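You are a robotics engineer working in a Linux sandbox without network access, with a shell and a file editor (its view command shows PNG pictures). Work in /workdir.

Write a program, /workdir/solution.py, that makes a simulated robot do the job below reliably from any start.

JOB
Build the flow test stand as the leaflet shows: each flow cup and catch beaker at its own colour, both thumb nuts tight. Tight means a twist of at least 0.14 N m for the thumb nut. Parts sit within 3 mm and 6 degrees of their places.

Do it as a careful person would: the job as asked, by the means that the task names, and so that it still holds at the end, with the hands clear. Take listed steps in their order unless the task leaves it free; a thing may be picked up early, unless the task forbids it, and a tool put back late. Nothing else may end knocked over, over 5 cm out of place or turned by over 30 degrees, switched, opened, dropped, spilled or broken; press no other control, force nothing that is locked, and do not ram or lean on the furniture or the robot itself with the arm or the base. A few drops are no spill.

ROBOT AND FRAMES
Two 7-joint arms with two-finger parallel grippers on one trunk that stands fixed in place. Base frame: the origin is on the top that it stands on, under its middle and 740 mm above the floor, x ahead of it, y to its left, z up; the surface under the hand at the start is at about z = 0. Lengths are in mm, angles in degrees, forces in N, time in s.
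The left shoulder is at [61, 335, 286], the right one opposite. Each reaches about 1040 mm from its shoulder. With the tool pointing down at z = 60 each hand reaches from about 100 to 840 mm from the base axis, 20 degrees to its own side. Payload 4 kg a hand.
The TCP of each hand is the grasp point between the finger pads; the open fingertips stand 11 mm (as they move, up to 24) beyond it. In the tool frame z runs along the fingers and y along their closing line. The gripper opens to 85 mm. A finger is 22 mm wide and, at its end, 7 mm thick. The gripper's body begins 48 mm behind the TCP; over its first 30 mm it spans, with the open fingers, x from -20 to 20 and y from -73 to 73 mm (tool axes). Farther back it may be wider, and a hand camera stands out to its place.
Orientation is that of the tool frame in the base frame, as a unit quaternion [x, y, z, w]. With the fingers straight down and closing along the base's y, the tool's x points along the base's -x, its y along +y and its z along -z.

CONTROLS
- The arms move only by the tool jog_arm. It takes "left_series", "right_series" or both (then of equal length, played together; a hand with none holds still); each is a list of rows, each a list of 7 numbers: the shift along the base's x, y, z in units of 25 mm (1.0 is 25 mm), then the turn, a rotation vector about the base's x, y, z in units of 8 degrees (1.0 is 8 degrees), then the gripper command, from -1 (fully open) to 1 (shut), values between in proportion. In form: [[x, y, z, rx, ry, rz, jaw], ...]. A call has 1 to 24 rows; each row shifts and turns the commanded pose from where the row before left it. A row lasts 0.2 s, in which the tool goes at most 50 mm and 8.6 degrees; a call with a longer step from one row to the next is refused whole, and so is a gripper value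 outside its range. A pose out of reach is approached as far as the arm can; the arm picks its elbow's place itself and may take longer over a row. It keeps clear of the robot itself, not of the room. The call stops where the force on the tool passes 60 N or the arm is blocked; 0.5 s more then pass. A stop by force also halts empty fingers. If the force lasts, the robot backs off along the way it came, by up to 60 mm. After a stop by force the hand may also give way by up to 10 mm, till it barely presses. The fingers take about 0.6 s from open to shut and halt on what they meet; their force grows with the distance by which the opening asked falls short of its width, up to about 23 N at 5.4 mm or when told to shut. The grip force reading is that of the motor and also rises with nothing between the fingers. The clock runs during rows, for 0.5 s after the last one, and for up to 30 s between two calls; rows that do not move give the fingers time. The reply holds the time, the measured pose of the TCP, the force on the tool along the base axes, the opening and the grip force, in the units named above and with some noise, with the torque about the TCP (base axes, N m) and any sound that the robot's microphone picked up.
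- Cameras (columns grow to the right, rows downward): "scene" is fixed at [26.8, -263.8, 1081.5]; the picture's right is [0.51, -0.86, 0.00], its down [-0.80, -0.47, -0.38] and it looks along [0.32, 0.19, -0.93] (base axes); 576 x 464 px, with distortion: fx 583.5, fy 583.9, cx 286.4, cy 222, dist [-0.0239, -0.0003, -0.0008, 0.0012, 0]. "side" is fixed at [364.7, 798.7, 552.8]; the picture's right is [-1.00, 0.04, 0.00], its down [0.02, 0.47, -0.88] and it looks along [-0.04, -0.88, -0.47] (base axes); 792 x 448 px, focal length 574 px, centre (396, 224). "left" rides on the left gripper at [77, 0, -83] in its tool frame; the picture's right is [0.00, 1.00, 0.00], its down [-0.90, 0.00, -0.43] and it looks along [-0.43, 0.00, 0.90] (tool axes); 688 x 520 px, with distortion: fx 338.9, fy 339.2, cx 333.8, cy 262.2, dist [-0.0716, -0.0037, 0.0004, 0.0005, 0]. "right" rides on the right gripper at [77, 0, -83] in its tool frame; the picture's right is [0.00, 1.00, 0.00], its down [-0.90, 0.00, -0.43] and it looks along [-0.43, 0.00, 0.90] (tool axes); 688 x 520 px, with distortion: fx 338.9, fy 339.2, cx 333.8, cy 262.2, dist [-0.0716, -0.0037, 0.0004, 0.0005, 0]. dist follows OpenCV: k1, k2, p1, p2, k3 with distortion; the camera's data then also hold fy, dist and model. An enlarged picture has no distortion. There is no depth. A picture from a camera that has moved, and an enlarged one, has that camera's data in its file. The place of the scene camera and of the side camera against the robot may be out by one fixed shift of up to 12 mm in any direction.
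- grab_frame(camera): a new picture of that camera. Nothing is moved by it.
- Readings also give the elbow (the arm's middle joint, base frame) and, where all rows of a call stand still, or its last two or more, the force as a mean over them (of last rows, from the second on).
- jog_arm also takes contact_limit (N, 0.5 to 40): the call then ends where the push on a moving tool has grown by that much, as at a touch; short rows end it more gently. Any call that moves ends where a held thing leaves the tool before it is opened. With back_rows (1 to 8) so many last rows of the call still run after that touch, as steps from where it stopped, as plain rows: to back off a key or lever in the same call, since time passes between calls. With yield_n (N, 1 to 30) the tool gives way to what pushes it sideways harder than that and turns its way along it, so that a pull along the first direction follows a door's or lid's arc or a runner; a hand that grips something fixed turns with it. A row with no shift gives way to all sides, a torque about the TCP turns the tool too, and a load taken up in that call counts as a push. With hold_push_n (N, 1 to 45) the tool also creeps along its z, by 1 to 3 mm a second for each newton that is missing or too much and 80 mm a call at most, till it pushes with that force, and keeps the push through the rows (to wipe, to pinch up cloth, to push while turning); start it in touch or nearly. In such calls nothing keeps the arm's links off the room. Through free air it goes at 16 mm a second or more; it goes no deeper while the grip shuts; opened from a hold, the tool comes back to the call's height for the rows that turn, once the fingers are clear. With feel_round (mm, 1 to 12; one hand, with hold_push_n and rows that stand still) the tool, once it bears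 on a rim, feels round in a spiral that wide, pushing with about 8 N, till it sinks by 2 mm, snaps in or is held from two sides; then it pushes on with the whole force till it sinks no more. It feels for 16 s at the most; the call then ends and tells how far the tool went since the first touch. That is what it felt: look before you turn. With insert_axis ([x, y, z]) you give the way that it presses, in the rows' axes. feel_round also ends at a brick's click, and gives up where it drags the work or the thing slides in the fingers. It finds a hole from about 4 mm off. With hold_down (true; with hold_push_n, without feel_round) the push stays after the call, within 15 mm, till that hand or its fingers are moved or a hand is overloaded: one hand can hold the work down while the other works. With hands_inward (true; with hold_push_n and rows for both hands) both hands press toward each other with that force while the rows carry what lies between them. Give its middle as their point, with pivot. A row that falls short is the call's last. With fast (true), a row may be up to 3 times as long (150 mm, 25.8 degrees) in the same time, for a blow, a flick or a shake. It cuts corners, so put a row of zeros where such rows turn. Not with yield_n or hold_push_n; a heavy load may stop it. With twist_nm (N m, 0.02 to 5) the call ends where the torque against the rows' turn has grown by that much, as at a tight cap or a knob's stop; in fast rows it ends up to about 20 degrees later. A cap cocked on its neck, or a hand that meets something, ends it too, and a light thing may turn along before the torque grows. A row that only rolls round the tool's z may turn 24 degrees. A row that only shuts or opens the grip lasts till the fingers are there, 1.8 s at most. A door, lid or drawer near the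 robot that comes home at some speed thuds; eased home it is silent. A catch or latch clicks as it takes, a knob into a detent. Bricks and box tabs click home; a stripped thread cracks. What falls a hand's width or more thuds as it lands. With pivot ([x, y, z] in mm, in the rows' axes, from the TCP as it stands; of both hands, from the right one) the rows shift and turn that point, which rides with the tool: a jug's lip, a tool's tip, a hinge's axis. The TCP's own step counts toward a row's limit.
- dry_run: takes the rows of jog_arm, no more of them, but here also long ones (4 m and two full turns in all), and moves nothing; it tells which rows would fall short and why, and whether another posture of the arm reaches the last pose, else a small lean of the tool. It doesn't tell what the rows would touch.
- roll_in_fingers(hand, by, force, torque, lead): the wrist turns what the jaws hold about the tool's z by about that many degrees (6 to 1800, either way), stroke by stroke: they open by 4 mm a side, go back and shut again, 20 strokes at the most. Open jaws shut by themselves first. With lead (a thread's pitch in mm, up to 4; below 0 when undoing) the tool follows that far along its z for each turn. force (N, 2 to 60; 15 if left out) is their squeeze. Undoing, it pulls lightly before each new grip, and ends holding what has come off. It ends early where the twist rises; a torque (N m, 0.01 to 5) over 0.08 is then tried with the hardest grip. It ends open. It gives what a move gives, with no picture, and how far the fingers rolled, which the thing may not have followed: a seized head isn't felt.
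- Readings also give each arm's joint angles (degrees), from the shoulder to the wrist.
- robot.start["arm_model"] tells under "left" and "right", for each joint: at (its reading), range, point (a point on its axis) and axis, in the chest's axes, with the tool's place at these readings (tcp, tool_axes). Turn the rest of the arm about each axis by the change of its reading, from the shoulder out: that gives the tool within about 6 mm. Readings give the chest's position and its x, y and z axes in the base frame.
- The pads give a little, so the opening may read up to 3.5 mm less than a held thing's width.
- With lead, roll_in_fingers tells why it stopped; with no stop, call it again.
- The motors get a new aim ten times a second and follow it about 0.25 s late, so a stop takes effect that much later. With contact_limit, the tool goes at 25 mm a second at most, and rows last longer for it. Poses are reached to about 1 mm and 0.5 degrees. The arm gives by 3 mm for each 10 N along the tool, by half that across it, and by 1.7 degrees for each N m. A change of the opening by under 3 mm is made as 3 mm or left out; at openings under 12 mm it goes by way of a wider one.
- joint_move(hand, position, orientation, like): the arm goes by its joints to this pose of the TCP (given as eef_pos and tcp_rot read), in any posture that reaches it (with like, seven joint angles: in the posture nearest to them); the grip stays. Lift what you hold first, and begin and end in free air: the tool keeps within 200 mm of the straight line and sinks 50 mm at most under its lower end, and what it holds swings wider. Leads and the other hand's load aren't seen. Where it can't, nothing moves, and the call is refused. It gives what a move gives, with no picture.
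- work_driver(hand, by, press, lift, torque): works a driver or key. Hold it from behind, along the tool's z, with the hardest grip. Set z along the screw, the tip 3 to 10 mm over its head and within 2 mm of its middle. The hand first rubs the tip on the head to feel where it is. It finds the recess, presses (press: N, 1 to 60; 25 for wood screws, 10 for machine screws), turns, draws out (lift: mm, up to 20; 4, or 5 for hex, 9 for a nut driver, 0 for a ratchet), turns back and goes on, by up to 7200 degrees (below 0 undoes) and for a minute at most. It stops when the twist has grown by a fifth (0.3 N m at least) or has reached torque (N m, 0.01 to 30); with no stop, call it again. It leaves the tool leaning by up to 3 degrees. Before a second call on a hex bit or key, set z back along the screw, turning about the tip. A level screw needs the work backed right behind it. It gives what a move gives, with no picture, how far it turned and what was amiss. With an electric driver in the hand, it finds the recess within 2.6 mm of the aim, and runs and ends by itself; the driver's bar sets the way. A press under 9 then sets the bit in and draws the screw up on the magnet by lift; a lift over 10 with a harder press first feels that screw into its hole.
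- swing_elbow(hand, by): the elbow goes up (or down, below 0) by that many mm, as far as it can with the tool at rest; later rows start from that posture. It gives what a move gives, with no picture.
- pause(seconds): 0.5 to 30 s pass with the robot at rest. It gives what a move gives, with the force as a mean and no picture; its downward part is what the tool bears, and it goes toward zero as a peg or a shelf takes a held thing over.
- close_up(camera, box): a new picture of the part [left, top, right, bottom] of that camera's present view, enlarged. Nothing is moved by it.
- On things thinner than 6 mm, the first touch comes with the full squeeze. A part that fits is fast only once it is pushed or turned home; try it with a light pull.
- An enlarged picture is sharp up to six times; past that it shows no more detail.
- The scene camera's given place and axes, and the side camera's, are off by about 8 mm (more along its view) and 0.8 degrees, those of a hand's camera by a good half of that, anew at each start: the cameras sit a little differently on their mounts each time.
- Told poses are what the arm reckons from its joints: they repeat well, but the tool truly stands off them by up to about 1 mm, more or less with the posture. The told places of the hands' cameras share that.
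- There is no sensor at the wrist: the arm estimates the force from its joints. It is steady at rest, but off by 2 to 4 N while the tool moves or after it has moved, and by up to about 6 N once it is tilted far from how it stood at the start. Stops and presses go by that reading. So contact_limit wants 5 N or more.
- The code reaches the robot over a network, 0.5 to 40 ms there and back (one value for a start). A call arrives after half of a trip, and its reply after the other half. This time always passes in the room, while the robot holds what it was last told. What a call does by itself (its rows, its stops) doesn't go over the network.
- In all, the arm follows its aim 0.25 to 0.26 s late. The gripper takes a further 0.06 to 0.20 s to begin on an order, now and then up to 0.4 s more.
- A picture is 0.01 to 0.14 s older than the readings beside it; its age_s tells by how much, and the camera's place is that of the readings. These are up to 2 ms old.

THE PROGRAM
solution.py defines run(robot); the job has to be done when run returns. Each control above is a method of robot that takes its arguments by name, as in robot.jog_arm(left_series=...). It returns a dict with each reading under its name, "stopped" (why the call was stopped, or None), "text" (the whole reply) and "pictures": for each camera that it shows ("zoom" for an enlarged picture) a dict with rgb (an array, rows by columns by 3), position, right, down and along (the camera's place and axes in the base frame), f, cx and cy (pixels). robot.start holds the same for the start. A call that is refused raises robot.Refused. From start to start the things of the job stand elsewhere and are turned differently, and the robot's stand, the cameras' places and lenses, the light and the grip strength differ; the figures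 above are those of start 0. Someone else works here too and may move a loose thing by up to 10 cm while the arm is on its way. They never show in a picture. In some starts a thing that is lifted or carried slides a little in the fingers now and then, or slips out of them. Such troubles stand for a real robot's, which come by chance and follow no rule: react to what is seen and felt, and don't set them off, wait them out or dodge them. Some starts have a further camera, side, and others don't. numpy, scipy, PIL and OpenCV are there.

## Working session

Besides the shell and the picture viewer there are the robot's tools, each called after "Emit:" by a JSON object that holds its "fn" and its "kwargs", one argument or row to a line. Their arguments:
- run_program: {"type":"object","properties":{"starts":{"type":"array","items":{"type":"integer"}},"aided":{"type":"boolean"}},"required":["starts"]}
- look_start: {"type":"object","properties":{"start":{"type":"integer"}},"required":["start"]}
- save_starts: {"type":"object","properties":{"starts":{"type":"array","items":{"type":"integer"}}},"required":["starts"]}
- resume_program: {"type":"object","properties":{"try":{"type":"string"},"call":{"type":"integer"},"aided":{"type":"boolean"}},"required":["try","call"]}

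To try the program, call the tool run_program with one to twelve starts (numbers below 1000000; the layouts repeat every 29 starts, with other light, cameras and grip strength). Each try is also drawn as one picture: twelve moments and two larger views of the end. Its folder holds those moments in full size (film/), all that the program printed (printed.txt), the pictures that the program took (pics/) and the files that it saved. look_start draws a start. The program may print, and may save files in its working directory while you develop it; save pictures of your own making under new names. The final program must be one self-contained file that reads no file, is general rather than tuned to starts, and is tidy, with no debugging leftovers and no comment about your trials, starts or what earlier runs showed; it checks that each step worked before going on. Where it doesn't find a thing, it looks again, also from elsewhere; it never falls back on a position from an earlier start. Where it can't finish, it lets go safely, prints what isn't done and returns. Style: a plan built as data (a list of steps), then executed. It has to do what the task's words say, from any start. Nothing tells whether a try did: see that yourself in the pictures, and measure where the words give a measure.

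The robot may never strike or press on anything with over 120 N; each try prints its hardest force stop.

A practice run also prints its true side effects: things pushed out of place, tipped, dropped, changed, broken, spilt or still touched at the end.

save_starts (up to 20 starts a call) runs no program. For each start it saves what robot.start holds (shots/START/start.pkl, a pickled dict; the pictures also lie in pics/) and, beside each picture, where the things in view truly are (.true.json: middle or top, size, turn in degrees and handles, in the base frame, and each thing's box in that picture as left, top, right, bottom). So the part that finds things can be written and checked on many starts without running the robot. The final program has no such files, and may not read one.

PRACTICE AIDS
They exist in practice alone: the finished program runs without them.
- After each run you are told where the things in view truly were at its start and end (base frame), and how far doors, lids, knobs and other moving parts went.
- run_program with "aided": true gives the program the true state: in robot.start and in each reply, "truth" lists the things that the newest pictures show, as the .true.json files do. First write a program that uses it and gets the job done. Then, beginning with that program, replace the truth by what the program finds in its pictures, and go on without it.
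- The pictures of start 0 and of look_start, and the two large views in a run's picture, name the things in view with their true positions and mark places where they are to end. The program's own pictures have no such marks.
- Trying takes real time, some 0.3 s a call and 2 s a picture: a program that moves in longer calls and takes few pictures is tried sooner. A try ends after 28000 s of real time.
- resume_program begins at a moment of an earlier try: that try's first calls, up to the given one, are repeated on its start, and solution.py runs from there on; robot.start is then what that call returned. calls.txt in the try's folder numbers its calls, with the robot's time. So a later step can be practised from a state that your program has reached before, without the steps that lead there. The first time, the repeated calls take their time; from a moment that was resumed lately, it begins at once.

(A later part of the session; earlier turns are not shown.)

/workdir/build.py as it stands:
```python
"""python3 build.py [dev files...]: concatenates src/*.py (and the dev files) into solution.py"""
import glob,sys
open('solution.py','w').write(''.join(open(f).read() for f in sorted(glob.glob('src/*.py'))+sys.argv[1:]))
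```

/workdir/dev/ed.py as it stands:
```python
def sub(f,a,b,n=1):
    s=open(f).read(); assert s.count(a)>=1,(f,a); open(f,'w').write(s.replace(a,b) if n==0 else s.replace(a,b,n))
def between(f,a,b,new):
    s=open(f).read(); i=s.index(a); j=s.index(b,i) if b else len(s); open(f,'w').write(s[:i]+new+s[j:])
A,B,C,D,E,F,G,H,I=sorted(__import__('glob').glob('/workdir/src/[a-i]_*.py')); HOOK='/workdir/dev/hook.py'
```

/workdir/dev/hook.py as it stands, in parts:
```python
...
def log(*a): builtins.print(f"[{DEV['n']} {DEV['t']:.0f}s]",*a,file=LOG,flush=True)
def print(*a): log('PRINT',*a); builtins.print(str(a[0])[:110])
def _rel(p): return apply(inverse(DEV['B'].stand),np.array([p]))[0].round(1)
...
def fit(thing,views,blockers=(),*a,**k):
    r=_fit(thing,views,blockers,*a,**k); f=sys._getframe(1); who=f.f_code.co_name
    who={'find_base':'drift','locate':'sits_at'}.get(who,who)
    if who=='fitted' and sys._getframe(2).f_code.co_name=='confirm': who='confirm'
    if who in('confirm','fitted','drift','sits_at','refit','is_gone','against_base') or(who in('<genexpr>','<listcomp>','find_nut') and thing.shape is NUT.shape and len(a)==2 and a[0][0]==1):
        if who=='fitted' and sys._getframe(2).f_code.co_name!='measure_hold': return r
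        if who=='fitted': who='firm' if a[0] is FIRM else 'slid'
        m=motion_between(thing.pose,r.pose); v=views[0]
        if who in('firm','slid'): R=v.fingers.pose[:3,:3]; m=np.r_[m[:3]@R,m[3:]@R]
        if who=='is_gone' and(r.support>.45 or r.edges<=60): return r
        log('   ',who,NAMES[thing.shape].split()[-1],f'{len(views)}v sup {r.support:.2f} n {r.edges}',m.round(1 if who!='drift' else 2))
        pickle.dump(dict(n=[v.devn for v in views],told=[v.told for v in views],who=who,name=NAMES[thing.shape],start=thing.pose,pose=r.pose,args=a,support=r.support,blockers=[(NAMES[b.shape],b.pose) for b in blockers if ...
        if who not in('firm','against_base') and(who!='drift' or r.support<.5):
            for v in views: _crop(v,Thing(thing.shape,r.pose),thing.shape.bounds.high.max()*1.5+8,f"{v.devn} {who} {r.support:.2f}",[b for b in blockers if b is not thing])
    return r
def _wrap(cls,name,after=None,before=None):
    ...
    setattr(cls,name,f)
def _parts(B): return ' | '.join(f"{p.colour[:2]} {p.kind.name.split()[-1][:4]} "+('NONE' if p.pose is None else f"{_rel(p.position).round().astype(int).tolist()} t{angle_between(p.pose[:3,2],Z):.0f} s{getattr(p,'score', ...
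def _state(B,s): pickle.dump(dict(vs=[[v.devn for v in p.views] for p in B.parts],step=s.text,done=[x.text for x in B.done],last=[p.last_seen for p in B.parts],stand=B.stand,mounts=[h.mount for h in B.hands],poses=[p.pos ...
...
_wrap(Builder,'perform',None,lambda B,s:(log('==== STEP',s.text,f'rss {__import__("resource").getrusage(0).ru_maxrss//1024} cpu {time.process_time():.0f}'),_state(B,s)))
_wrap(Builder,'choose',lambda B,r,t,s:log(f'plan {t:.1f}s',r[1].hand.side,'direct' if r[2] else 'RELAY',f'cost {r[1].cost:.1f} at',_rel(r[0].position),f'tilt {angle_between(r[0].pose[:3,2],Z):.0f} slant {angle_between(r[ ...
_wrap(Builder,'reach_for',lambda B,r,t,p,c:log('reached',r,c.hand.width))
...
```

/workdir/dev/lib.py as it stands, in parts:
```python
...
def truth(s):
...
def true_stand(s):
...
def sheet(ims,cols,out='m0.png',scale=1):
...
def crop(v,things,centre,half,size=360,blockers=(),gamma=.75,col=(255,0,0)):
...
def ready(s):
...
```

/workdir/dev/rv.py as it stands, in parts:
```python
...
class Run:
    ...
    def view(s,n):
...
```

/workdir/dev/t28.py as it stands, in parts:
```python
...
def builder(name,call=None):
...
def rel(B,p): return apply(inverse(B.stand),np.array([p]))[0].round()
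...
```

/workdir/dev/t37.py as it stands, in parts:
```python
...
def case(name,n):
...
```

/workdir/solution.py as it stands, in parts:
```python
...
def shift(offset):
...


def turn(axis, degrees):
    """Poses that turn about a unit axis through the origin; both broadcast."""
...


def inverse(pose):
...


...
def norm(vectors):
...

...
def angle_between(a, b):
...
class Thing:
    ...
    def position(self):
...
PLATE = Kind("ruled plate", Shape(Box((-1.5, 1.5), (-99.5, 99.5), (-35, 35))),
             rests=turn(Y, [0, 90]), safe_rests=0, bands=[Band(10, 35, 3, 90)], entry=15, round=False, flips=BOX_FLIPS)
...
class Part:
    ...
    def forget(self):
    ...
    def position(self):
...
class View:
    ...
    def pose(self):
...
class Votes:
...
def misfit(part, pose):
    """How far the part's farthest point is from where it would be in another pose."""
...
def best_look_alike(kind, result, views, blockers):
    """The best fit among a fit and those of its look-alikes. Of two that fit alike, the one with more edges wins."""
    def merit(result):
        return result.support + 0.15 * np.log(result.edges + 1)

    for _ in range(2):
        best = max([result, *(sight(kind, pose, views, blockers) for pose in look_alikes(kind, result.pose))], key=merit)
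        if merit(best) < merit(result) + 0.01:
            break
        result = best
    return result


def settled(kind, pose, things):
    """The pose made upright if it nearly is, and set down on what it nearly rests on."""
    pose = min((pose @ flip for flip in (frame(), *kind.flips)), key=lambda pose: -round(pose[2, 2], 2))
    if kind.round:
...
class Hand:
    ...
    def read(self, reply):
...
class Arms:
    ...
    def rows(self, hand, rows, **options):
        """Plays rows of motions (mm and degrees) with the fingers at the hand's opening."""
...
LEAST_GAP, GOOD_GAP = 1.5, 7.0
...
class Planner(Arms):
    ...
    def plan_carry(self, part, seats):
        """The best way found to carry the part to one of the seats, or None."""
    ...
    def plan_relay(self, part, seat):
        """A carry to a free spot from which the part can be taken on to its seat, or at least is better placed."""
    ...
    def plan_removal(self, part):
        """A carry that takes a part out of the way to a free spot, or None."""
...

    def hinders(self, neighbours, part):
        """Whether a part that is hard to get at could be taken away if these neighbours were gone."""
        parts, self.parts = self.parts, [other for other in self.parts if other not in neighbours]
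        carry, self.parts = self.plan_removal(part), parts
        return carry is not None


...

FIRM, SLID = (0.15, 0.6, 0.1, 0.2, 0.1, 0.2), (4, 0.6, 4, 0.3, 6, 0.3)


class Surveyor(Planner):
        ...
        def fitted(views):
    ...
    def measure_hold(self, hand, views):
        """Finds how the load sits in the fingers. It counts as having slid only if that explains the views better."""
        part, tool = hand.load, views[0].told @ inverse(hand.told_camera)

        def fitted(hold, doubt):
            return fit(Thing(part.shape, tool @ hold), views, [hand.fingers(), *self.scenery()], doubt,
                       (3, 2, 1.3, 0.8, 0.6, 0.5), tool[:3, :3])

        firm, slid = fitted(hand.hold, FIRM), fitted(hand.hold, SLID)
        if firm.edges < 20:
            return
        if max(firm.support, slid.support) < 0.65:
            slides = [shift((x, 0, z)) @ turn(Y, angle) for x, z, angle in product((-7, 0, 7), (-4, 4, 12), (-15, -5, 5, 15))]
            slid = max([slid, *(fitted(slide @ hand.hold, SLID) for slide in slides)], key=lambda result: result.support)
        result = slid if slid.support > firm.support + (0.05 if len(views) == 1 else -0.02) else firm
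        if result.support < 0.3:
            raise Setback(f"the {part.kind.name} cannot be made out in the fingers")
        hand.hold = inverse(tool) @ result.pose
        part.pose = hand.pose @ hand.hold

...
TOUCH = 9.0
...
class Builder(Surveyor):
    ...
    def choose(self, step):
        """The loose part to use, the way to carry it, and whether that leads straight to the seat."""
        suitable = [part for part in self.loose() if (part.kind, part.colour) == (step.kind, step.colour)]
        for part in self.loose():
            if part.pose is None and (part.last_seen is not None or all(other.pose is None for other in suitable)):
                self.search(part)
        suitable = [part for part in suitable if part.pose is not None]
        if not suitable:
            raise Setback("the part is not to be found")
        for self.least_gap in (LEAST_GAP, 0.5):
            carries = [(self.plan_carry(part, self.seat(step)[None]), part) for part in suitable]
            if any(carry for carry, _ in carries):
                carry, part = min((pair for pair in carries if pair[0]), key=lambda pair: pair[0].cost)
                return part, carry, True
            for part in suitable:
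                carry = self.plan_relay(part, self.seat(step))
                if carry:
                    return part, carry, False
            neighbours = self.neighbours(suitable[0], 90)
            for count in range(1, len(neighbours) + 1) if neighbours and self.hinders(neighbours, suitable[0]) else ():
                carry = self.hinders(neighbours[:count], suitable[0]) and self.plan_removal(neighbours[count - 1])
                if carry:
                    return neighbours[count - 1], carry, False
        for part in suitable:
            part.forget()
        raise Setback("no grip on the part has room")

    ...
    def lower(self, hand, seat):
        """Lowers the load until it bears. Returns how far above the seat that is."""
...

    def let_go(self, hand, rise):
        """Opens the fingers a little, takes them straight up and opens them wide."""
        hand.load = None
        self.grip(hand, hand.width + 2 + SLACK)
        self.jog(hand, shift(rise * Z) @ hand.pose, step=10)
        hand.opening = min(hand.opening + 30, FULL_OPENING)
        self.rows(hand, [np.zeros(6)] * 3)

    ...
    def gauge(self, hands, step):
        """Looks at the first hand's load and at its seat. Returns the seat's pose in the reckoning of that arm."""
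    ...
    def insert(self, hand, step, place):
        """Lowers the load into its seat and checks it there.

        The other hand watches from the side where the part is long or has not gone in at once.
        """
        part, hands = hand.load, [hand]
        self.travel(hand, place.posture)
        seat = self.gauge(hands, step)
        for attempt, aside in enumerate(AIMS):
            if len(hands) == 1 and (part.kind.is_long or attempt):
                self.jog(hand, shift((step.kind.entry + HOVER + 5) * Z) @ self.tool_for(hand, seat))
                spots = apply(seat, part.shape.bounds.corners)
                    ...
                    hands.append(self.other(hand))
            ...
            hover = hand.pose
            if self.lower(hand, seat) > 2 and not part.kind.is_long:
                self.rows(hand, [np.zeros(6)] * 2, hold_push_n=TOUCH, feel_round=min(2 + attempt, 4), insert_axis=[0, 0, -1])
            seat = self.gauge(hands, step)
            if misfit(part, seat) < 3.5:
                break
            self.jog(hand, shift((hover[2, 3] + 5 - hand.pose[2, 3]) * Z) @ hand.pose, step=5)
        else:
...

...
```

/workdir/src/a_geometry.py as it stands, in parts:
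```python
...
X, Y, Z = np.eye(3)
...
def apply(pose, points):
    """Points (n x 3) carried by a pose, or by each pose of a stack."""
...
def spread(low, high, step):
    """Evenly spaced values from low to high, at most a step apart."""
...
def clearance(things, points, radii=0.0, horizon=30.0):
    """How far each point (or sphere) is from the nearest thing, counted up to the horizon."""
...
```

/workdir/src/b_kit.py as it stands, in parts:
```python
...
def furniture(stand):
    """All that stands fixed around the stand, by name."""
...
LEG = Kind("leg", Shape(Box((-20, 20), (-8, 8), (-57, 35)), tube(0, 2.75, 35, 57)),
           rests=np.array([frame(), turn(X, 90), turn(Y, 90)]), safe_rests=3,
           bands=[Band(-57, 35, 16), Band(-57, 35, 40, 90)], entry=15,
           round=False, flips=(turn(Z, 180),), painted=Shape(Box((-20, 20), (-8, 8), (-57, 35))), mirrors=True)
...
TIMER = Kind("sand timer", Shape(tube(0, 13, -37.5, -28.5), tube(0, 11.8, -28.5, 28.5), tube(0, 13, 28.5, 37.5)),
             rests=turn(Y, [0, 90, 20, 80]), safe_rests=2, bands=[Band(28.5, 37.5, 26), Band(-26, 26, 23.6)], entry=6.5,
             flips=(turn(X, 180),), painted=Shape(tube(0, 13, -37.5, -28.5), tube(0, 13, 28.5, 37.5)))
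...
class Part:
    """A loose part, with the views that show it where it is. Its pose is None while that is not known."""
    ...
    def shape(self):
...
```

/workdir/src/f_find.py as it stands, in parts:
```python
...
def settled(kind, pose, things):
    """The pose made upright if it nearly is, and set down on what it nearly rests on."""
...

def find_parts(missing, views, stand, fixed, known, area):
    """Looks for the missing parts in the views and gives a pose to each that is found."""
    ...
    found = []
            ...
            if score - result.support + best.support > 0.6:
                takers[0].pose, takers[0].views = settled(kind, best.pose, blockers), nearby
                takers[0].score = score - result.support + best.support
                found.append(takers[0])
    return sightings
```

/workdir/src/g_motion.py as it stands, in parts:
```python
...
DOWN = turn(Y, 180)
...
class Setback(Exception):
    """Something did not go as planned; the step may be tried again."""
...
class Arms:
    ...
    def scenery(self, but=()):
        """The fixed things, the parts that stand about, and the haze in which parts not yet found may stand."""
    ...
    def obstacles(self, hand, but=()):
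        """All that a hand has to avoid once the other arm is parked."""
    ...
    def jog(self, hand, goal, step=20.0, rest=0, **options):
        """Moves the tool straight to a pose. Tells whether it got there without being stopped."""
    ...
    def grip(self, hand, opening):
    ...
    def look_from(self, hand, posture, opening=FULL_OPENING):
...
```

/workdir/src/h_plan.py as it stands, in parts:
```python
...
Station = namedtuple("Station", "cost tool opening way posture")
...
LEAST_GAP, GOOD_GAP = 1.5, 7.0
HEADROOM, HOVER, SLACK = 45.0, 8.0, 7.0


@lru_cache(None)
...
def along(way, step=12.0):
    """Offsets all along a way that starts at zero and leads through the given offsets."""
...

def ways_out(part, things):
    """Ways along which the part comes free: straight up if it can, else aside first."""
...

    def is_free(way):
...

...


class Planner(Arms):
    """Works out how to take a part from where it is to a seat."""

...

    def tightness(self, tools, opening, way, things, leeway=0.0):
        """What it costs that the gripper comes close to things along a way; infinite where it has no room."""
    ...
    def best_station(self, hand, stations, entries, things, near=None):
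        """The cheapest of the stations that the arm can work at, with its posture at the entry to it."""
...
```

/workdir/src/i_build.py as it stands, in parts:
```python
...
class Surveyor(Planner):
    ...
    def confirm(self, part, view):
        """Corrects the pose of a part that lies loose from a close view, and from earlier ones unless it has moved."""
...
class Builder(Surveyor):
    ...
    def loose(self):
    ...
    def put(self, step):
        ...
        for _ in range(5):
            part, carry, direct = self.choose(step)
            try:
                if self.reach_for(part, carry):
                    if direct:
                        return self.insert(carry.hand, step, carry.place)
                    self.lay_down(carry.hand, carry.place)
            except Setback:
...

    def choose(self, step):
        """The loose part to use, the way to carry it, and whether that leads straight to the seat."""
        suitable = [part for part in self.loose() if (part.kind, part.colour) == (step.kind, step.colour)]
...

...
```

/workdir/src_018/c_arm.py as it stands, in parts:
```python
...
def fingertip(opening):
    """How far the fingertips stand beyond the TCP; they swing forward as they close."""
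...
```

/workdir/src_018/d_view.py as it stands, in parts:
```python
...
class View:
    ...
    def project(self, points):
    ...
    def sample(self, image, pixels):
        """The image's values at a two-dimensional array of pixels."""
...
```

```bash
cd /workdir && cat > /tmp/e1.py <<'EOF'
exec(open('dev/ed.py').read())
between(H,'    def hinders(',None,'''    def hinders(self, neighbours, part, seat):
        """Whether a part that is hard to get at could be carried off if these neighbours were gone."""
        parts, self.parts = self.parts, [other for other in self.parts if other not in neighbours]
        carry, self.parts = self.plan_carry(part, seat[None]) or self.plan_removal(part), parts
        return carry is not None
''')
between(I,'        for self.least_gap in (LEAST_GAP, 0.5):','        for part in suitable:\n            part.forget()','''        seat = self.seat(step)
        for self.least_gap in (LEAST_GAP, 0.5):
            carries = [(self.plan_carry(part, seat[None]), part) for part in suitable]
            if any(carry for carry, _ in carries):
                carry, part = min((pair for pair in carries if pair[0]), key=lambda pair: pair[0].cost)
                return part, carry, True
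            for part in suitable:
                carry = self.plan_relay(part, seat)
                if carry:
                    return part, carry, False
            part, neighbours = suitable[0], self.neighbours(suitable[0], 90)
            if neighbours and self.hinders(neighbours, part, seat):
                for count, neighbour in enumerate(neighbours, 1):
                    carry = self.hinders(neighbours[:count], part, seat) and self.plan_removal(neighbour)
                    if carry:
                        return neighbour, carry, False
''')
between(I,'        firm, slid = fitted(hand.hold, FIRM)','        result = slid if','''        def merit(result):
            return result.support - 0.02 * norm((inverse(tool) @ result.pose - hand.hold)[:3, 3])

        def best_slide(slides):
            starts = [shift((x, 0, z) + PADS) @ turn(Y, angle) @ shift(-PADS) @ hand.hold for x, z, angle in slides]
            return max((fitted(start, SLID) for start in starts), key=merit)

        firm = fitted(hand.hold, FIRM)
        if firm.edges < 20:
            return
        slid = best_slide(product([0], [0], (0, -4, 4)))
        if max(firm.support, slid.support) < 0.65:
            slid = max(slid, best_slide(product((-7, 0, 7), (-4, 4, 12), (-15, -5, 5, 15))), key=merit)
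''')
sub(I,'''FIRM, SLID = (0.15, 0.6, 0.1, 0.2, 0.1, 0.2), (4, 0.6, 4, 0.3, 6, 0.3)
''','''FIRM, SLID = (0.15, 0.6, 0.1, 0.2, 0.1, 0.2), (4, 0.6, 4, 0.3, 6, 0.3)
PADS = 12 * Z
''')
sub(I,'''            if self.lower(hand, seat) > 2 and not part.kind.is_long:
                self.rows(hand, [np.zeros(6)] * 2, hold_push_n=TOUCH, feel_round=min(2 + attempt, 4), insert_axis=[0, 0, -1])
            seat = self.gauge(hands, step)
            if misfit(part, seat) < 3.5:
''','''            if self.lower(hand, seat) > 2:
                self.press(hand, **({} if part.kind.is_long else {"feel_round": min(2 + attempt, 4)}))
            seat = self.gauge(hands, step)
            if part.kind is PLATE and misfit(part, seat) > 3.5:
                self.slide_home(hand, seat)
                seat = self.gauge(hands, step)
            if misfit(part, seat) < 3.5:
''')
sub(I,'''    def let_go(self, hand, rise):''','''    def press(self, hand, slide=np.zeros(3), **options):
        """Pushes the load down lightly, while sliding it sideways by so much."""
        self.rows(hand, [np.append(slide / 3, [0, 0, 0])] * 3 * bool(slide.any()) + [np.zeros(6)] * 3,
                  hold_push_n=TOUCH, insert_axis=[0, 0, -1], **options)

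    def slide_home(self, hand, seat):
        """Slides a plate that has tipped over the end of a slot toward its low end, until the high end drops in."""
        lengthwise = hand.load.pose[:3, 1]
        if 1.5 < abs(90 - angle_between(lengthwise, Z)):
            downhill = -np.sign(lengthwise[2]) * lengthwise * [1, 1, 0]
            for _ in range(4):
                self.press(hand, 3 * downhill)
                if hand.load.position[2] - seat[2, 3] < 3:
                    return self.press(hand, -2.5 * downhill)

    def let_go(self, hand, rise):''')
EOF
python3 /tmp/e1.py && sed -i "s/if who=='fitted' and sys._getframe(2).f_code.co_name!='measure_hold': return r/if who=='fitted' and sys._getframe(2).f_code.co_name!='measure_hold' and (sys._getframe(2).f_code.co_name!='<genexpr>' or len(sys._getframe(3).f_locals.get('starts',()))>3 or sys._getframe(2).f_locals['start'] is not sys._getframe(3).f_locals['starts'][0]): return r/" dev/hook.py && python3 build.py dev/hook.py && python3 -c "import ast;ast.parse(open('solution.py').read())" && cat dev/fake.py dev/rv.py dev/lib.py
```

```text
class Fake:
    """kinematic stand-in for the robot"""
    class Refused(Exception): pass
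    def __init__(s,n):
        s.start=pickle.load(open(f'/workdir/shots/{n}/start.pkl','rb')); s.state=dict(s.start); s.arms={h:Arm(s.start,h) for h in('left','right')}; s.n=0
    def put(s,h,q):
        T=s.arms[h].forward(np.array(q))[2]; s.state[h+'_joint angles']=list(q); s.state[h+'_eef_pos']=T[:3,3]; s.state[h+'_tcp_rot']=Rotation.from_matrix(T[:3,:3]).as_quat(); s.n+=1
    def joint_move(s,hand,position,orientation,like): s.put(hand,like); return s.state
    def jog_arm(s,left_series=None,right_series=None,**k):
        h='left' if left_series else 'right'; q=np.array(s.state[h+'_joint angles']); T=s.arms[h].forward(q)[2]
        for r in left_series or right_series:
            T=displaced(T,np.array(r[:6])*[25,25,25,8,8,8]); q=s.arms[h].follow(q,T); s.state[h+'_grip_width']=(1-r[6])*42.5
        s.put(h,q); return s.state
    def grab_frame(s,camera): return s.start
# helpers to reload a run's views and fits
exec(open('/workdir/dev/lib.py').read())
def loadall(f):
    out=[]
    with open(f,'rb') as fh:
        while True:
            try: out.append(pickle.load(fh))
            except EOFError: return out
class Run:
    def __init__(s,name):
        s.dir='/workdir/runs/'+name; s.vd={d['n']:d for d in loadall(s.dir+'/views.pkl')}; s.states=loadall(s.dir+'/states.pkl')
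        s.fits=loadall(s.dir+'/fits.pkl') if os.path.exists(s.dir+'/fits.pkl') else []
        s.finds=loadall(s.dir+'/finds.pkl') if os.path.exists(s.dir+'/finds.pkl') else []
        s.hands={h:H(h) for h in('right','left')}; st=(s.states or s.finds)[0]; s.stand=st['stand']
        for h,m in zip(s.hands.values(),st['mounts']): h.mount=m
        s.files=dict(zip(sorted(s.vd),sorted([f for f in glob.glob(s.dir+'/pics/*.png') if not os.path.basename(f).startswith('000_')],key=lambda f:int(os.path.basename(f).split('_')[0]))[-len(s.vd):]))
    def view(s,n):
        d=dict(s.vd[n]); d['rgb']=np.array(Image.open(s.files[n]).convert('RGB')); v=unpack(d,s.hands); v.n=n; return v
SH={k.name:k.shape for k in(BEAKER,CUP,PLUNGER,LEG,BRIDGE,PLATE,NUT,LEVEL,TIMER)}; SH['base']=BASE
KD={k.name:k for k in(BEAKER,CUP,PLUNGER,LEG,BRIDGE,PLATE,NUT,LEVEL,TIMER)}
import pickle,time,sys,glob,json,os
from PIL import Image
for _f in sorted(glob.glob('/workdir/src/*.py')): exec(compile(open(_f).read(),_f,'exec'))
np.set_printoptions(precision=2,suppress=True,linewidth=190)
def truth(s):
    th={}
    for f in glob.glob(f'/workdir/shots/{s%29}/pics/*.true.json'):
        for t in json.load(open(f))['things']: th[(t['name'],tuple(t['centre']))]=t
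    return list(th.values())
def true_stand(s):
    b=[t for t in truth(s) if t['name']=='cup bridge'][0]['centre']; return shift([b[0]-145,b[1],0.])
class H:
    def __init__(s,side): s.side=side; s.mount=frame()
def unpack(d,hands):
    v=View.__new__(View)
    for k in('rgb','told','focal','centre','distortion','size'): setattr(v,k,d[k])
    v.mask=None; v.hand=hands[d['side']]; v.fingers=Thing(gripper(round(d['width'])),d['tool']); return v
def load_survey(s):
    d=pickle.load(open(sorted(glob.glob(f'/workdir/runs/*_start{s}/survey.pkl'))[-1],'rb')); hands={h:H(h) for h in('left','right')}
    return hands,[unpack(v,hands) for v in d['cal']],[unpack(v,hands) for v in d['survey']],d['stand']
def sheet(ims,cols,out='m0.png',scale=1):
    h=max(i.shape[0] for i in ims); w=max(i.shape[1] for i in ims); o=np.zeros((h*((len(ims)+cols-1)//cols),w*cols,3),np.uint8)
    for k,i in enumerate(ims): o[k//cols*h:k//cols*h+i.shape[0],k%cols*w:k%cols*w+i.shape[1]]=i
    if scale!=1: o=cv2.resize(o,None,fx=scale,fy=scale,interpolation=cv2.INTER_AREA)
    Image.fromarray(o).save('/workdir/'+out)
def overlay(v,things,blockers=(),im=None,col=(255,0,0),scale=1,dense=False):
    im=(v.rgb if im is None else im).copy()
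    if im.shape[1]==v.rgb.shape[1] and scale!=1: im=cv2.resize(im,None,fx=scale,fy=scale,interpolation=cv2.INTER_CUBIC)
    for t in things:
        p,_=visible_edges(t,v,blockers)
        for u in (v.project(apply(t.pose,p))+.5)*scale-.5:
            x,y=np.rint(u).astype(int); im[max(y,0):y+1+(scale>2),max(x,0):x+1+(scale>2)]=col
    return im
def crop(v,things,centre,half,size=360,blockers=(),gamma=.75,col=(255,0,0)):
    u=v.project(np.array([centre]))[0]; r=half*v.focal[0]/((np.array(centre)-v.eye)@v.pose[:3,2]); k=size/2/r
    M=np.array([[k,0,size/2-k*u[0]],[0,k,size/2-k*u[1]]]); im=cv2.warpAffine(v.rgb,M,(size,size),flags=cv2.INTER_CUBIC)
    im=(255*(im/255.)**gamma).astype(np.uint8)
    for t in things:
        p,_=visible_edges(t,v,blockers)
        for x,y in np.rint(v.project(apply(t.pose,p))*k+M[:,2]).astype(int):
            if 0<=x<size and 0<=y<size: im[y:y+2,x:x+2]=col
    return im
def calibrated(s):
    hands,cal,sur,stand=load_survey(s)
    st=[calibrate(hands[h],stand,[v for v in cal if v.hand.side==h]) for h in hands]
    for v in cal+sur: v.__dict__.pop('hidden',None)
    st=[calibrate(hands[h],x[0],[v for v in cal if v.hand.side==h],[v for v in sur if v.hand.side==h]) for h,x in zip(hands,st)]
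    for v in cal+sur: v.__dict__.pop('hidden',None)
    return hands,cal,sur,displaced(st[0][0],motion_between(st[0][0],st[1][0])/2),st
def ready(s):
    hands,cal,sur,_=load_survey(s); m,stand=pickle.load(open(f'/workdir/dev/cal{s}.pkl','rb'))
    for h in hands: hands[h].mount=m[h]
    return cal,sur,stand
KIND={'stand leg':'leg','cup bridge':'bridge','catch beaker':'beaker','flow cup':'cup','cup plunger':'plunger','ruled plate':'plate'}
```

```bash
cd /workdir && cat > dev/t38.py <<'EOF'
exec(open('dev/t28.py').read())
for a in sys.argv[1:]:
    name,call=a.split(':'); B,step,R=builder(name,int(call)); t0=time.time()
    B.search=lambda p: None
    try:
        part,c,direct=B.choose(step)
        print(a,step.text,'->',part.kind.name,rel(B,part.position),c.hand.side,'direct' if direct else 'RELAY',f'cost {c.cost:.1f} gap {B.least_gap} slant {angle_between(c.pick.tool[:3,2],-Z):.0f}/{angle_between(c.place.tool[:3,2],-Z):.0f} w{c.grip.width} open {c.pick.opening}',c.pick.way.round().tolist(),rel(B,c.place.tool[:3,3]),f'{time.time()-t0:.0f}s')
    except Setback as e: print(a,step.text,e,f'{time.time()-t0:.0f}s')
EOF
grep STEP runs/018_start33/log.txt | head -14 | cut -c1-70; grep STEP runs/018_start34/log.txt | tail -16 | cut -c1-70 | head -8;  grep STEP runs/018_start36/log.txt | head -3 | cut -c1-70
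```

```text
[112 274s] ==== STEP ruled plate into its slots rss 250 cpu 52
[145 327s] ==== STEP purple beaker into its ring rss 250 cpu 56
[167 360s] ==== STEP green beaker into its ring rss 250 cpu 58
[194 401s] ==== STEP orange beaker into its ring rss 250 cpu 59
[220 440s] ==== STEP blue beaker into its ring rss 250 cpu 61
[245 502s] ==== STEP left leg into its socket rss 250 cpu 62
[272 550s] ==== STEP right leg into its socket rss 250 cpu 64
[273 564s] ==== STEP right leg into its socket rss 250 cpu 76
[286 599s] ==== STEP right leg into its socket rss 250 cpu 91
[298 644s] ==== STEP right leg into its socket rss 250 cpu 105
[310 680s] ==== STEP right leg into its socket rss 250 cpu 119
[322 714s] ==== STEP right leg into its socket rss 250 cpu 133
[334 747s] ==== STEP right leg into its socket rss 250 cpu 148
[346 781s] ==== STEP right leg into its socket rss 250 cpu 161
[430 1119s] ==== STEP blue cup into the bridge rss 248 cpu 71
[451 1152s] ==== STEP plunger into the purple cup rss 248 cpu 72
[493 1218s] ==== STEP plunger into the green cup rss 248 cpu 80
[520 1276s] ==== STEP plunger into the orange cup rss 248 cpu 85
[565 1378s] ==== STEP plunger into the blue cup rss 352 cpu 100
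[587 1420s] ==== STEP plunger into the blue cup rss 352 cpu 107
[692 1649s] ==== STEP plunger into the blue cup rss 352 cpu 135
[731 1731s] ==== STEP plunger into the blue cup rss 352 cpu 157
[72 159s] ==== STEP ruled plate into its slots rss 249 cpu 41
[180 321s] ==== STEP ruled plate into its slots rss 249 cpu 52
[260 419s] ==== STEP purple beaker into its ring rss 249 cpu 65
```

```bash
cd /workdir && python3 dev/t38.py 018_start33:272 018_start34:565 018_start36:72 018_start34:587
```

```text
018_start33:272 right leg into its socket no grip on the part has room 27s
018_start34:565 plunger into the blue cup -> plunger [-60. 306.  24.] right RELAY cost 14.9 gap 0.5 slant 16/6 w10 open 17.0 [[0.0, 0.0, 97.0]] [-225.  205.   33.] 41s
018_start36:72 ruled plate into its slots -> leg [  36. -424.   66.] right RELAY cost 1.5 gap 1.5 slant 0/0 w16 open 38.0 [[0.0, 0.0, 70.0]] [ 160. -500.   96.] 1s
018_start34:587 plunger into the blue cup -> plunger [-60. 306.  24.] right RELAY cost 14.9 gap 0.5 slant 16/6 w10 open 17.0 [[0.0, 0.0, 97.0]] [-225.  205.   33.] 39s
```

```bash
cd /workdir && python3 dev/t33.py 018_start33 272; python3 tab.py 2>/dev/null | head -5; cat tab.py | head -30
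```

```text
pose [ 243. -221.   10.] axis [-0.84 -0.54 -0.06] ways [[[-0.0, -35.0, 25.0], [-0.0, -35.0, 70.0]], [[18.0, -30.0, 25.0], [18.0, -30.0, 70.0]], [[30.0, -18.0, 25.0], [30.0, -18.0, 70.0]], [[-0.0, -35.0, 3.0], [-0.0, -35.0, 70.0]]]
gap -2.1 w40 tip [-0. -1. 28.] slant 48 [('board', np.float64(-2.1), [-8.0, -27.0, 13.0, 4.0]), ('leaflet', np.float64(0.4), [8.0, -27.0, 18.0, 4.0])] [np.True_, np.False_]
gap -2.3 w40 tip [ 0.  1. 27.] slant 48 [('board', np.float64(-2.3), [-8.0, -27.0, 13.0, 4.0]), ('leaflet', np.float64(-1.6), [8.0, -27.0, 18.0, 4.0])] [np.True_, np.False_]
gap -3.4 w40 tip [-0. -3. 40.] slant 4 [('board', np.float64(-3.4), [11.0, 24.0, 21.0, 0.0]), ('leaflet', np.float64(1.4), [-11.0, 30.0, 21.0, 0.0])] [np.True_, np.False_]
gap -3.5 w40 tip [ 0.  2. 25.] slant 48 [('leaflet', np.float64(-3.5), [8.0, -27.0, 18.0, 4.0]), ('table', np.float64(-2.1), [-11.0, 30.0, 21.0, 0.0])] [np.True_, np.False_]
gap -3.6 w40 tip [ 0.  1. 27.] slant 33 [('leaflet', np.float64(-3.6), [8.0, -27.0, 18.0, 4.0]), ('board', np.float64(-0.1), [-8.0, -27.0, 13.0, 4.0])] [np.True_, np.False_]
gap -3.6 w40 tip [-0. -1. 27.] slant 33 [('leaflet', np.float64(-3.6), [-8.0, 27.0, 18.0, 4.0]), ('board', np.float64(-0.1), [8.0, 27.0, 13.0, 4.0])] [np.True_, np.False_]
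gap -4.1 w40 tip [  0.   2. -28.] slant 63 [('leaflet', np.float64(-4.1), [-4.0, -34.0, -20.0, 4.0]), ('board', np.float64(-3.6), [-56.0, 18.0, -82.0, 0.0])] [np.True_, np.False_]
gap -4.1 w40 tip [ 0.  8. 25.] slant 18 [('leaflet', np.float64(-4.1), [8.0, -27.0, 13.0, 4.0]), ('table', np.float64(-2.6), [-11.0, 30.0, 21.0, 0.0])] [np.True_, np.False_]
gap -4.1 w40 tip [ 0.  3. 26.] slant 18 [('leaflet', np.float64(-4.1), [8.0, -27.0, 18.0, 4.0]), ('board', np.float64(0.6), [-11.0, -30.0, 21.0, 0.0])] [np.True_, np.False_]
gap -4.1 w40 tip [-0. -3. 26.] slant 18 [('leaflet', np.float64(-4.1), [-8.0, 27.0, 18.0, 4.0]), ('board', np.float64(0.6), [11.0, 30.0, 21.0, 0.0])] [np.True_, np.False_]
gap -4.1 w40 tip [-0. -8. 25.] slant 18 [('leaflet', np.float64(-4.1), [-8.0, 27.0, 13.0, 4.0]), ('table', np.float64(-2.6), [11.0, -30.0, 21.0, 0.0])] [np.True_, np.False_]
gap -4.1 w40 tip [ 0.  2. 12.] slant 48 [('leaflet', np.float64(-4.1), [-2.0, -27.0, 13.0, 4.0]), ("leaflet's foot", np.float64(-2.4), [-8.0, -27.0, 18.0, 4.0])] [np.True_, np.False_]
== stand leg 58 [16.0, 40.0, 114.0]
0 380,-376,66 y-100 t0 | 620,-396,8 y87 t90
1 407,-479,66 y146 t0 | 435,-317,66 y-86 t0
2 358,-387,66 y-96 t0 | 474,-409,66 y80 t0
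3 505,-348,66 y-54 t0 | 548,-510,8 y111 t90
import json,glob,collections
allt=collections.defaultdict(list)
for s in range(29):
    th={}
    for f in glob.glob(f'shots/{s}/pics/*.true.json'):
        for t in json.load(open(f))['things']:
            th[(t['name'],tuple(t.get('centre',t.get('top'))))]=t
    for t in th.values(): allt[t['name']].append((s,t))
for n,l in allt.items():
    print('==',n,len(l),l[0][1]['size'])
    by=collections.defaultdict(list)
    for s,t in l: by[s].append(t)
    for s,ts in by.items():
        print(s,' | '.join(f"{int(t['centre'][0])},{int(t['centre'][1])},{int(t['centre'][2])} y{int(t['yaw'])} t{t['tilt']}" for t in ts))
```

Emit:
{"fn": "look_start", "kwargs": {
  "start": 4
}}

```text
time_s: 0.0
left_eef_pos: [439.7, 135.3, 347.0]
left_tcp_rot: [-0.001, 1.0, 0.0, 0.0]
left_force: [0.0, 0.0, 0.0]
left_wrist_torque: [0.0, 0.0, 0.0]
left_grip_width: 85.1
left_grip_force: 0.0
left_joint angles: [6.6, 18.2, -29.1, 79.7, 8.8, 84.4, 144.7]
left_elbow: [188.2, 321.1, 686.9]
right_eef_pos: [463.7, -284.5, 329.9]
right_tcp_rot: [0.0, 1.0, 0.0, 0.0]
right_force: [0.0, 0.0, 0.0]
right_wrist_torque: [0.0, 0.0, 0.0]
right_grip_width: 85.1
right_grip_force: 0.0
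right_joint angles: [-41.2, 33.1, -80.9, 85.4, 32.6, 88.9, 141.2]
right_elbow: [221.8, -486.0, 642.0]
chest position: [-0.1, 0.0, 285.8]
chest axes: [[1.0, 0.0004, 0.0], [-0.0004, 1.0, 0.0], [0.0, 0.0, 1.0]]
pictures: runs/020_start4/pics/000_scene.png, runs/020_start4/pics/000_right.png, runs/020_start4/pics/000_left.png, runs/020_start4/pics/000_side.png
```

View /workdir/runs/020_start4/pics/000_scene.png

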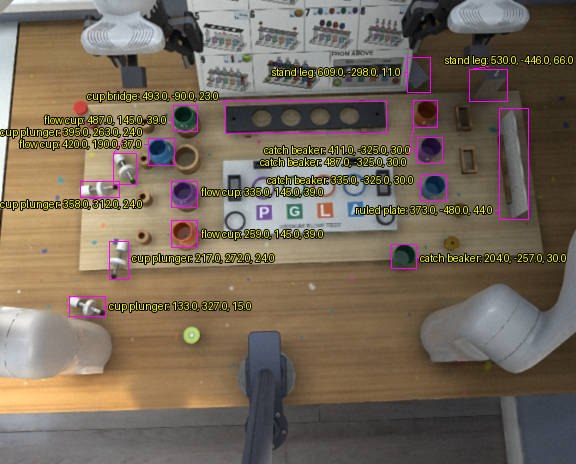

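```bash
cd /workdir && python3 - <<'EOF'
exec(open('dev/lib.py').read())
for s in range(29):
    S=true_stand(s); out=[]
    for t in truth(s):
        c=np.array(t['centre'])-S[:3,3]
        if (c[0]>170 and abs(c[1])<290): out.append((t['name'],c.round().tolist(),t['yaw'],t['tilt']))
    if out: print(s,out)
EOF
cat dev/t30.py
```

```text
4 [('stand leg', [261.0, -208.0, 11.0], -90.0, 88)]
9 [('catch beaker', [173.0, -252.0, 30.0], 149.0, 0)]
11 [('stand leg', [188.0, -261.0, 66.0], 13.0, 0)]
12 [('stand leg', [185.0, -278.0, 66.0], 20.0, 0)]
14 [('stand leg', [190.0, -285.0, 66.0], -94.0, 0)]
16 [('stand leg', [272.0, -257.0, 20.0], -84.0, 90)]
21 [('stand leg', [192.0, -280.0, 66.0], 27.0, 0)]
exec(open('dev/rv.py').read())
R=Run(sys.argv[1]); ims=[]
for n in map(int,sys.argv[2:]):
    v=R.view(n); im=v.rgb
    fs=[f for f in R.fits if n in f['n'] and f['who']!='firm']
    for f in fs:
        v.told=f['told'][f['n'].index(n)]; bl=[Thing(SH[a],T) for a,T in f['blockers']]
        im=overlay(v,[Thing(SH[f['name']],f['pose'])],bl,im,(255,0,0) if f['who']=='drift' else (0,255,0))
    im=im.copy(); cv2.putText(im,str(n)+' '+' '.join(f"{f['who']} {f['support']:.2f}" for f in fs),(3,14),0,.5,(255,255,0)); ims.append(im)
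sheet(ims,2)
```

```bash
cd /workdir && cat > dev/t39.py <<'EOF'
exec(open('dev/lib.py').read())
ims=[]
for s in (11,0):
    cal,sur,stand=ready(s); views=cal+sur; fixed=furniture(stand)
    p=Part(TIMER,'red'); find_parts([p],views,stand,fixed,[],np.array([(-380,-596),(380,596)]))
    print(s,apply(inverse(stand),p.position[None]),p.pose[:3,2])
    for v in p.views[:4]: ims.append(crop(v,[],p.position,60,300,gamma=1))
sheet(ims,4)
EOF
python3 dev/t39.py
```

```text
11 [[144.21 478.08  13.48]] [0.01 1.   0.01]
0 [[176.72 390.97  46.96]] [ 0. -0.  1.]
```

View /workdir/m0.png

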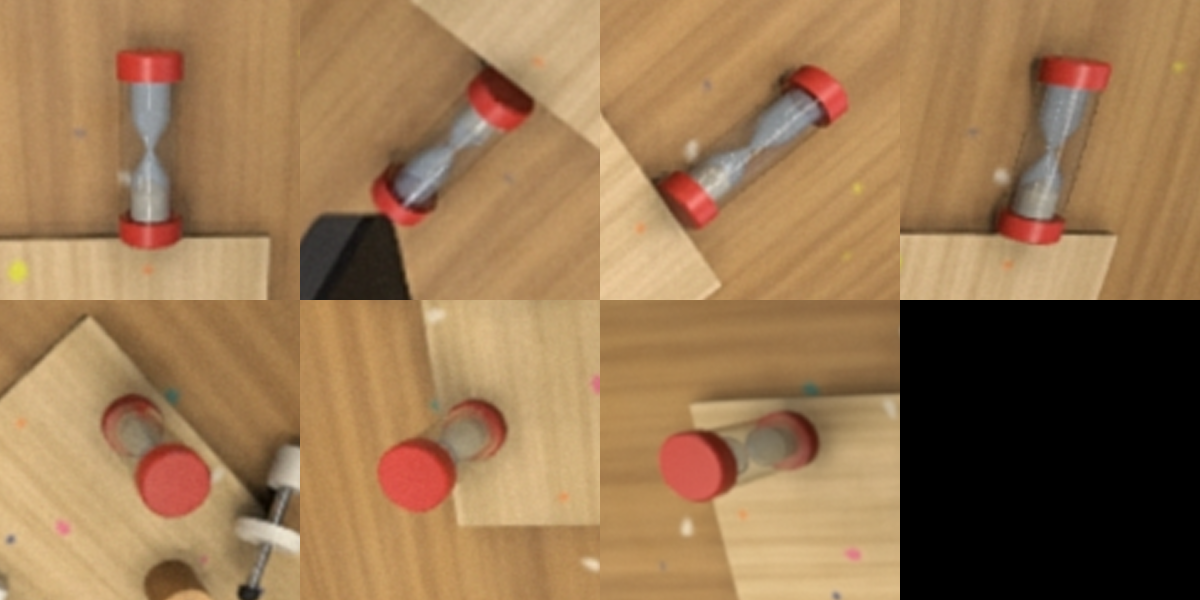

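```bash
cd /workdir && cat > /tmp/e2.py <<'EOF'
exec(open('dev/ed.py').read())
sub(F,'''def find_parts(missing''','''def sand_down(timer, views):
    """The pose of a timer, turned end for end where it lies with the warm colour of the sand in its upper bulb."""
    bulbs = apply(timer.pose, np.outer([-25, -22, -19, 25, 22, 19], Z))
    colours = np.log([view.sample(view.rgb, view.project(bulbs).reshape(2, 3, 2)) + 6.0 for view in views])
    lower, upper = np.median(colours[..., 0] - colours[..., 2], (0, 2))
    return timer.pose @ turn(X, 180 * (upper > lower and timer.pose[2, 2] < 0.5))


def find_parts(missing''')
sub(F,'''                takers[0].pose, takers[0].views = settled(kind, best.pose, blockers), nearby
                takers[0].score = score - result.support + best.support
                found.append(takers[0])
    return sightings
''','''                part = takers[0]
                part.pose, part.views = settled(kind, best.pose, blockers), nearby
                if kind is TIMER:
                    part.pose = sand_down(part, nearby)
                found.append(part)
''')
between(H,'def ways_out(','class Planner','''def is_free(part, way, things):
    """Whether the part can go along a way without meeting things, and with more room the higher it gets."""
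    skin, offsets = apply(part.pose, part.shape.skin(6)), along(way, 6)
    gaps = clearance(things, skin + offsets[:, None]).min(1)
    return (gaps > np.minimum(min(gaps[0], 0) - 1.5 + np.maximum(offsets[:, 2] - 35, 0) / 4, 8)).all()


def ways_out(part, things):
    """Ways along which the part comes free: straight up if it can, else aside first."""
    up = (part.kind.entry + HEADROOM + 10) * Z
    if is_free(part, [up], things):
        return [np.array([up])]
    ways = (np.array([reach * side + rise * Z, reach * side + up])
            for reach, rise in ((12, 20), (35, 25), (35, 3), (80, 3)) for side in SIDEWAYS)
    return list(islice((way for way in ways if is_free(part, way, things)), 4))


''')
sub(H,'''HEADROOM, HOVER, SLACK = 45.0, 8.0, 7.0
''','''HEADROOM, HOVER, SLACK = 45.0, 8.0, 7.0
SIDEWAYS = turn(Z, np.arange(0, 360, 30))[:, :3, 0]
''')
sub(H,'''    def hinders(''','''    def plan_drag(self, part):
        """A hand, and the station from which its shut fingers can draw a flat part into the open; or None."""
        things, skin = self.scenery([part]), apply(part.pose, part.shape.skin(6))
        flat = (clearance([part], skin[:, None] + 7 * SIDEWAYS - 2 * Z).max(1) < 0) & (skin[:, 2] < skin[:, 2].min() + 25)
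        tips = skin[flat & (clearance([part], skin + 2 * Z) > 1)]
        tools = (shift(tips)[:, None] @ turn(Z, np.arange(0, 360, 45)) @ DOWN @ shift(-fingertip(0) * Z)).reshape(-1, 4, 4)
        slides = [slide for slide in 60 * SIDEWAYS if len(tips) and is_free(part, [slide], things)]
        for slide in sorted(slides, key=lambda slide: -clearance(things, skin + slide + 60 * Z, 0, 60).min()):
            way, entry = np.array([slide, slide + HEADROOM * Z]), 2 * HEADROOM * Z
            costs = self.tightness(tools, 0, np.vstack([along([entry]), along(way)]), things)
            costs += norm(tools[:, :3, 3] - part.position) / 20
            stations = [Station(cost, tool, 0, way, None) for cost, tool in zip(costs, tools) if np.isfinite(cost)]
            for hand in self.hands:
                station = self.best_station(hand, stations, [entry] * len(stations), self.obstacles(hand, [part]))
                if station:
                    return hand, station
        return None

    def hinders(''')
sub(I,'''            part, carry, direct = self.choose(step)
            try:
''','''            part, carry, direct = self.choose(step)
            if not carry:
                self.drag(part)
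                continue
            try:
''')
sub(I,'''        """The loose part to use, the way to carry it, and whether that leads straight to the seat."""''','''        """The loose part to use, the way to carry it if there is one, and whether that leads straight to the seat."""''')
sub(I,'''        for part in suitable:
            part.forget()
        raise Setback("no grip on the part has room")
''','''        return suitable[self.random.integers(len(suitable))], None, False

    def drag(self, part):
        """Draws a part that leaves no room for a grip into the open. It has to be looked for anew in any case."""
        hand, station = self.plan_drag(part) or (None, None)
        if not station:
            part.forget()
            raise Setback("no grip on the part has room")
        self.confirm(part, self.look_from(hand, station.posture, 0))
        if clearance([part], apply(station.tool, (fingertip(0) + 4) * Z[None]))[0] < 0:
            part.forget()
            self.jog(hand, shift(10 * Z) @ station.tool)
            self.jog(hand, shift(-3 * Z) @ station.tool, step=2, contact_limit=TOUCH)
            self.press(hand, station.way[0])
            self.jog(hand, shift(2 * HEADROOM * Z) @ hand.pose, step=10)
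''')
between(I,'    def press(self','    def slide_home','''    def press(self, hand, slide=np.zeros(3), **options):
        """Pushes down lightly, while sliding sideways by so much."""
        rows = np.diff(spread(0, 1, 4 / (norm(slide) + 8)))[:, None] * np.append(slide, [0, 0, 0])
        self.rows(hand, [*rows, np.zeros(6), np.zeros(6)], hold_push_n=TOUCH, insert_axis=[0, 0, -1], **options)

''')
sub(HOOK,"_wrap(Builder,'choose',lambda B,r,t,s:log(","_wrap(Builder,'drag',None,lambda B,p:log('DRAG',_rel(p.position)))\n_wrap(Builder,'slide_home',None,lambda B,h,s:log('SLIDE HOME'))\n_wrap(Builder,'choose',lambda B,r,t,s:r[1] and log(")
sub(HOOK," s{getattr(p,'score',0):.2f}","")
EOF
python3 /tmp/e2.py && cat >> dev/t39.py <<'EOF'
exec(open('dev/t28.py').read())
B,step,R=builder('018_start33',272)
p=[p for p in B.loose() if p.kind is LEG][0]; t0=time.time(); h,s=B.plan_drag(p); print(h.side,s.cost,rel(B,s.tool[:3,3]),s.tool[:3,0],s.way,time.time()-t0)
for p in B.loose():
    t0=time.time(); r=B.plan_drag(p); print(p.kind.name,r and (r[0].side,r[1].cost,r[1].way[0]),round(time.time()-t0,1))
EOF
python3 dev/t39.py
```

```text
11 [[144.21 478.08  13.48]] [0.01 1.   0.01]
0 [[176.72 390.97  46.96]] [ 0. -0.  1.]
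right 1.9878779368070552 [ 228. -241.   40.] [-0. -1. -0.] [[ 30.   -51.96   0.  ]
 [ 30.   -51.96  45.  ]] 0.1558821201324463
leg ('right', np.float64(1.9878779368070552), array([ 30.  , -51.96,   0.  ])) 0.1
bridge ('right', np.float64(1.4823319602883342), array([ -0., -60.,   0.])) 0.5
thumb nut None 0.0
thumb nut None 0.0
flow cup None 0.0
flow cup None 0.0
flow cup None 0.0
flow cup ('right', np.float64(0.6045209723872941), array([-60.,   0.,   0.])) 0.1
plunger None 0.0
plunger None 0.0
plunger None 0.0
plunger None 0.0
sand timer None 0.0
level ('right', np.float64(2.6281679045333064), array([60.,  0.,  0.])) 0.1
```

```bash
cd /workdir && python3 build.py dev/hook.py
```

```text
(no output)
```

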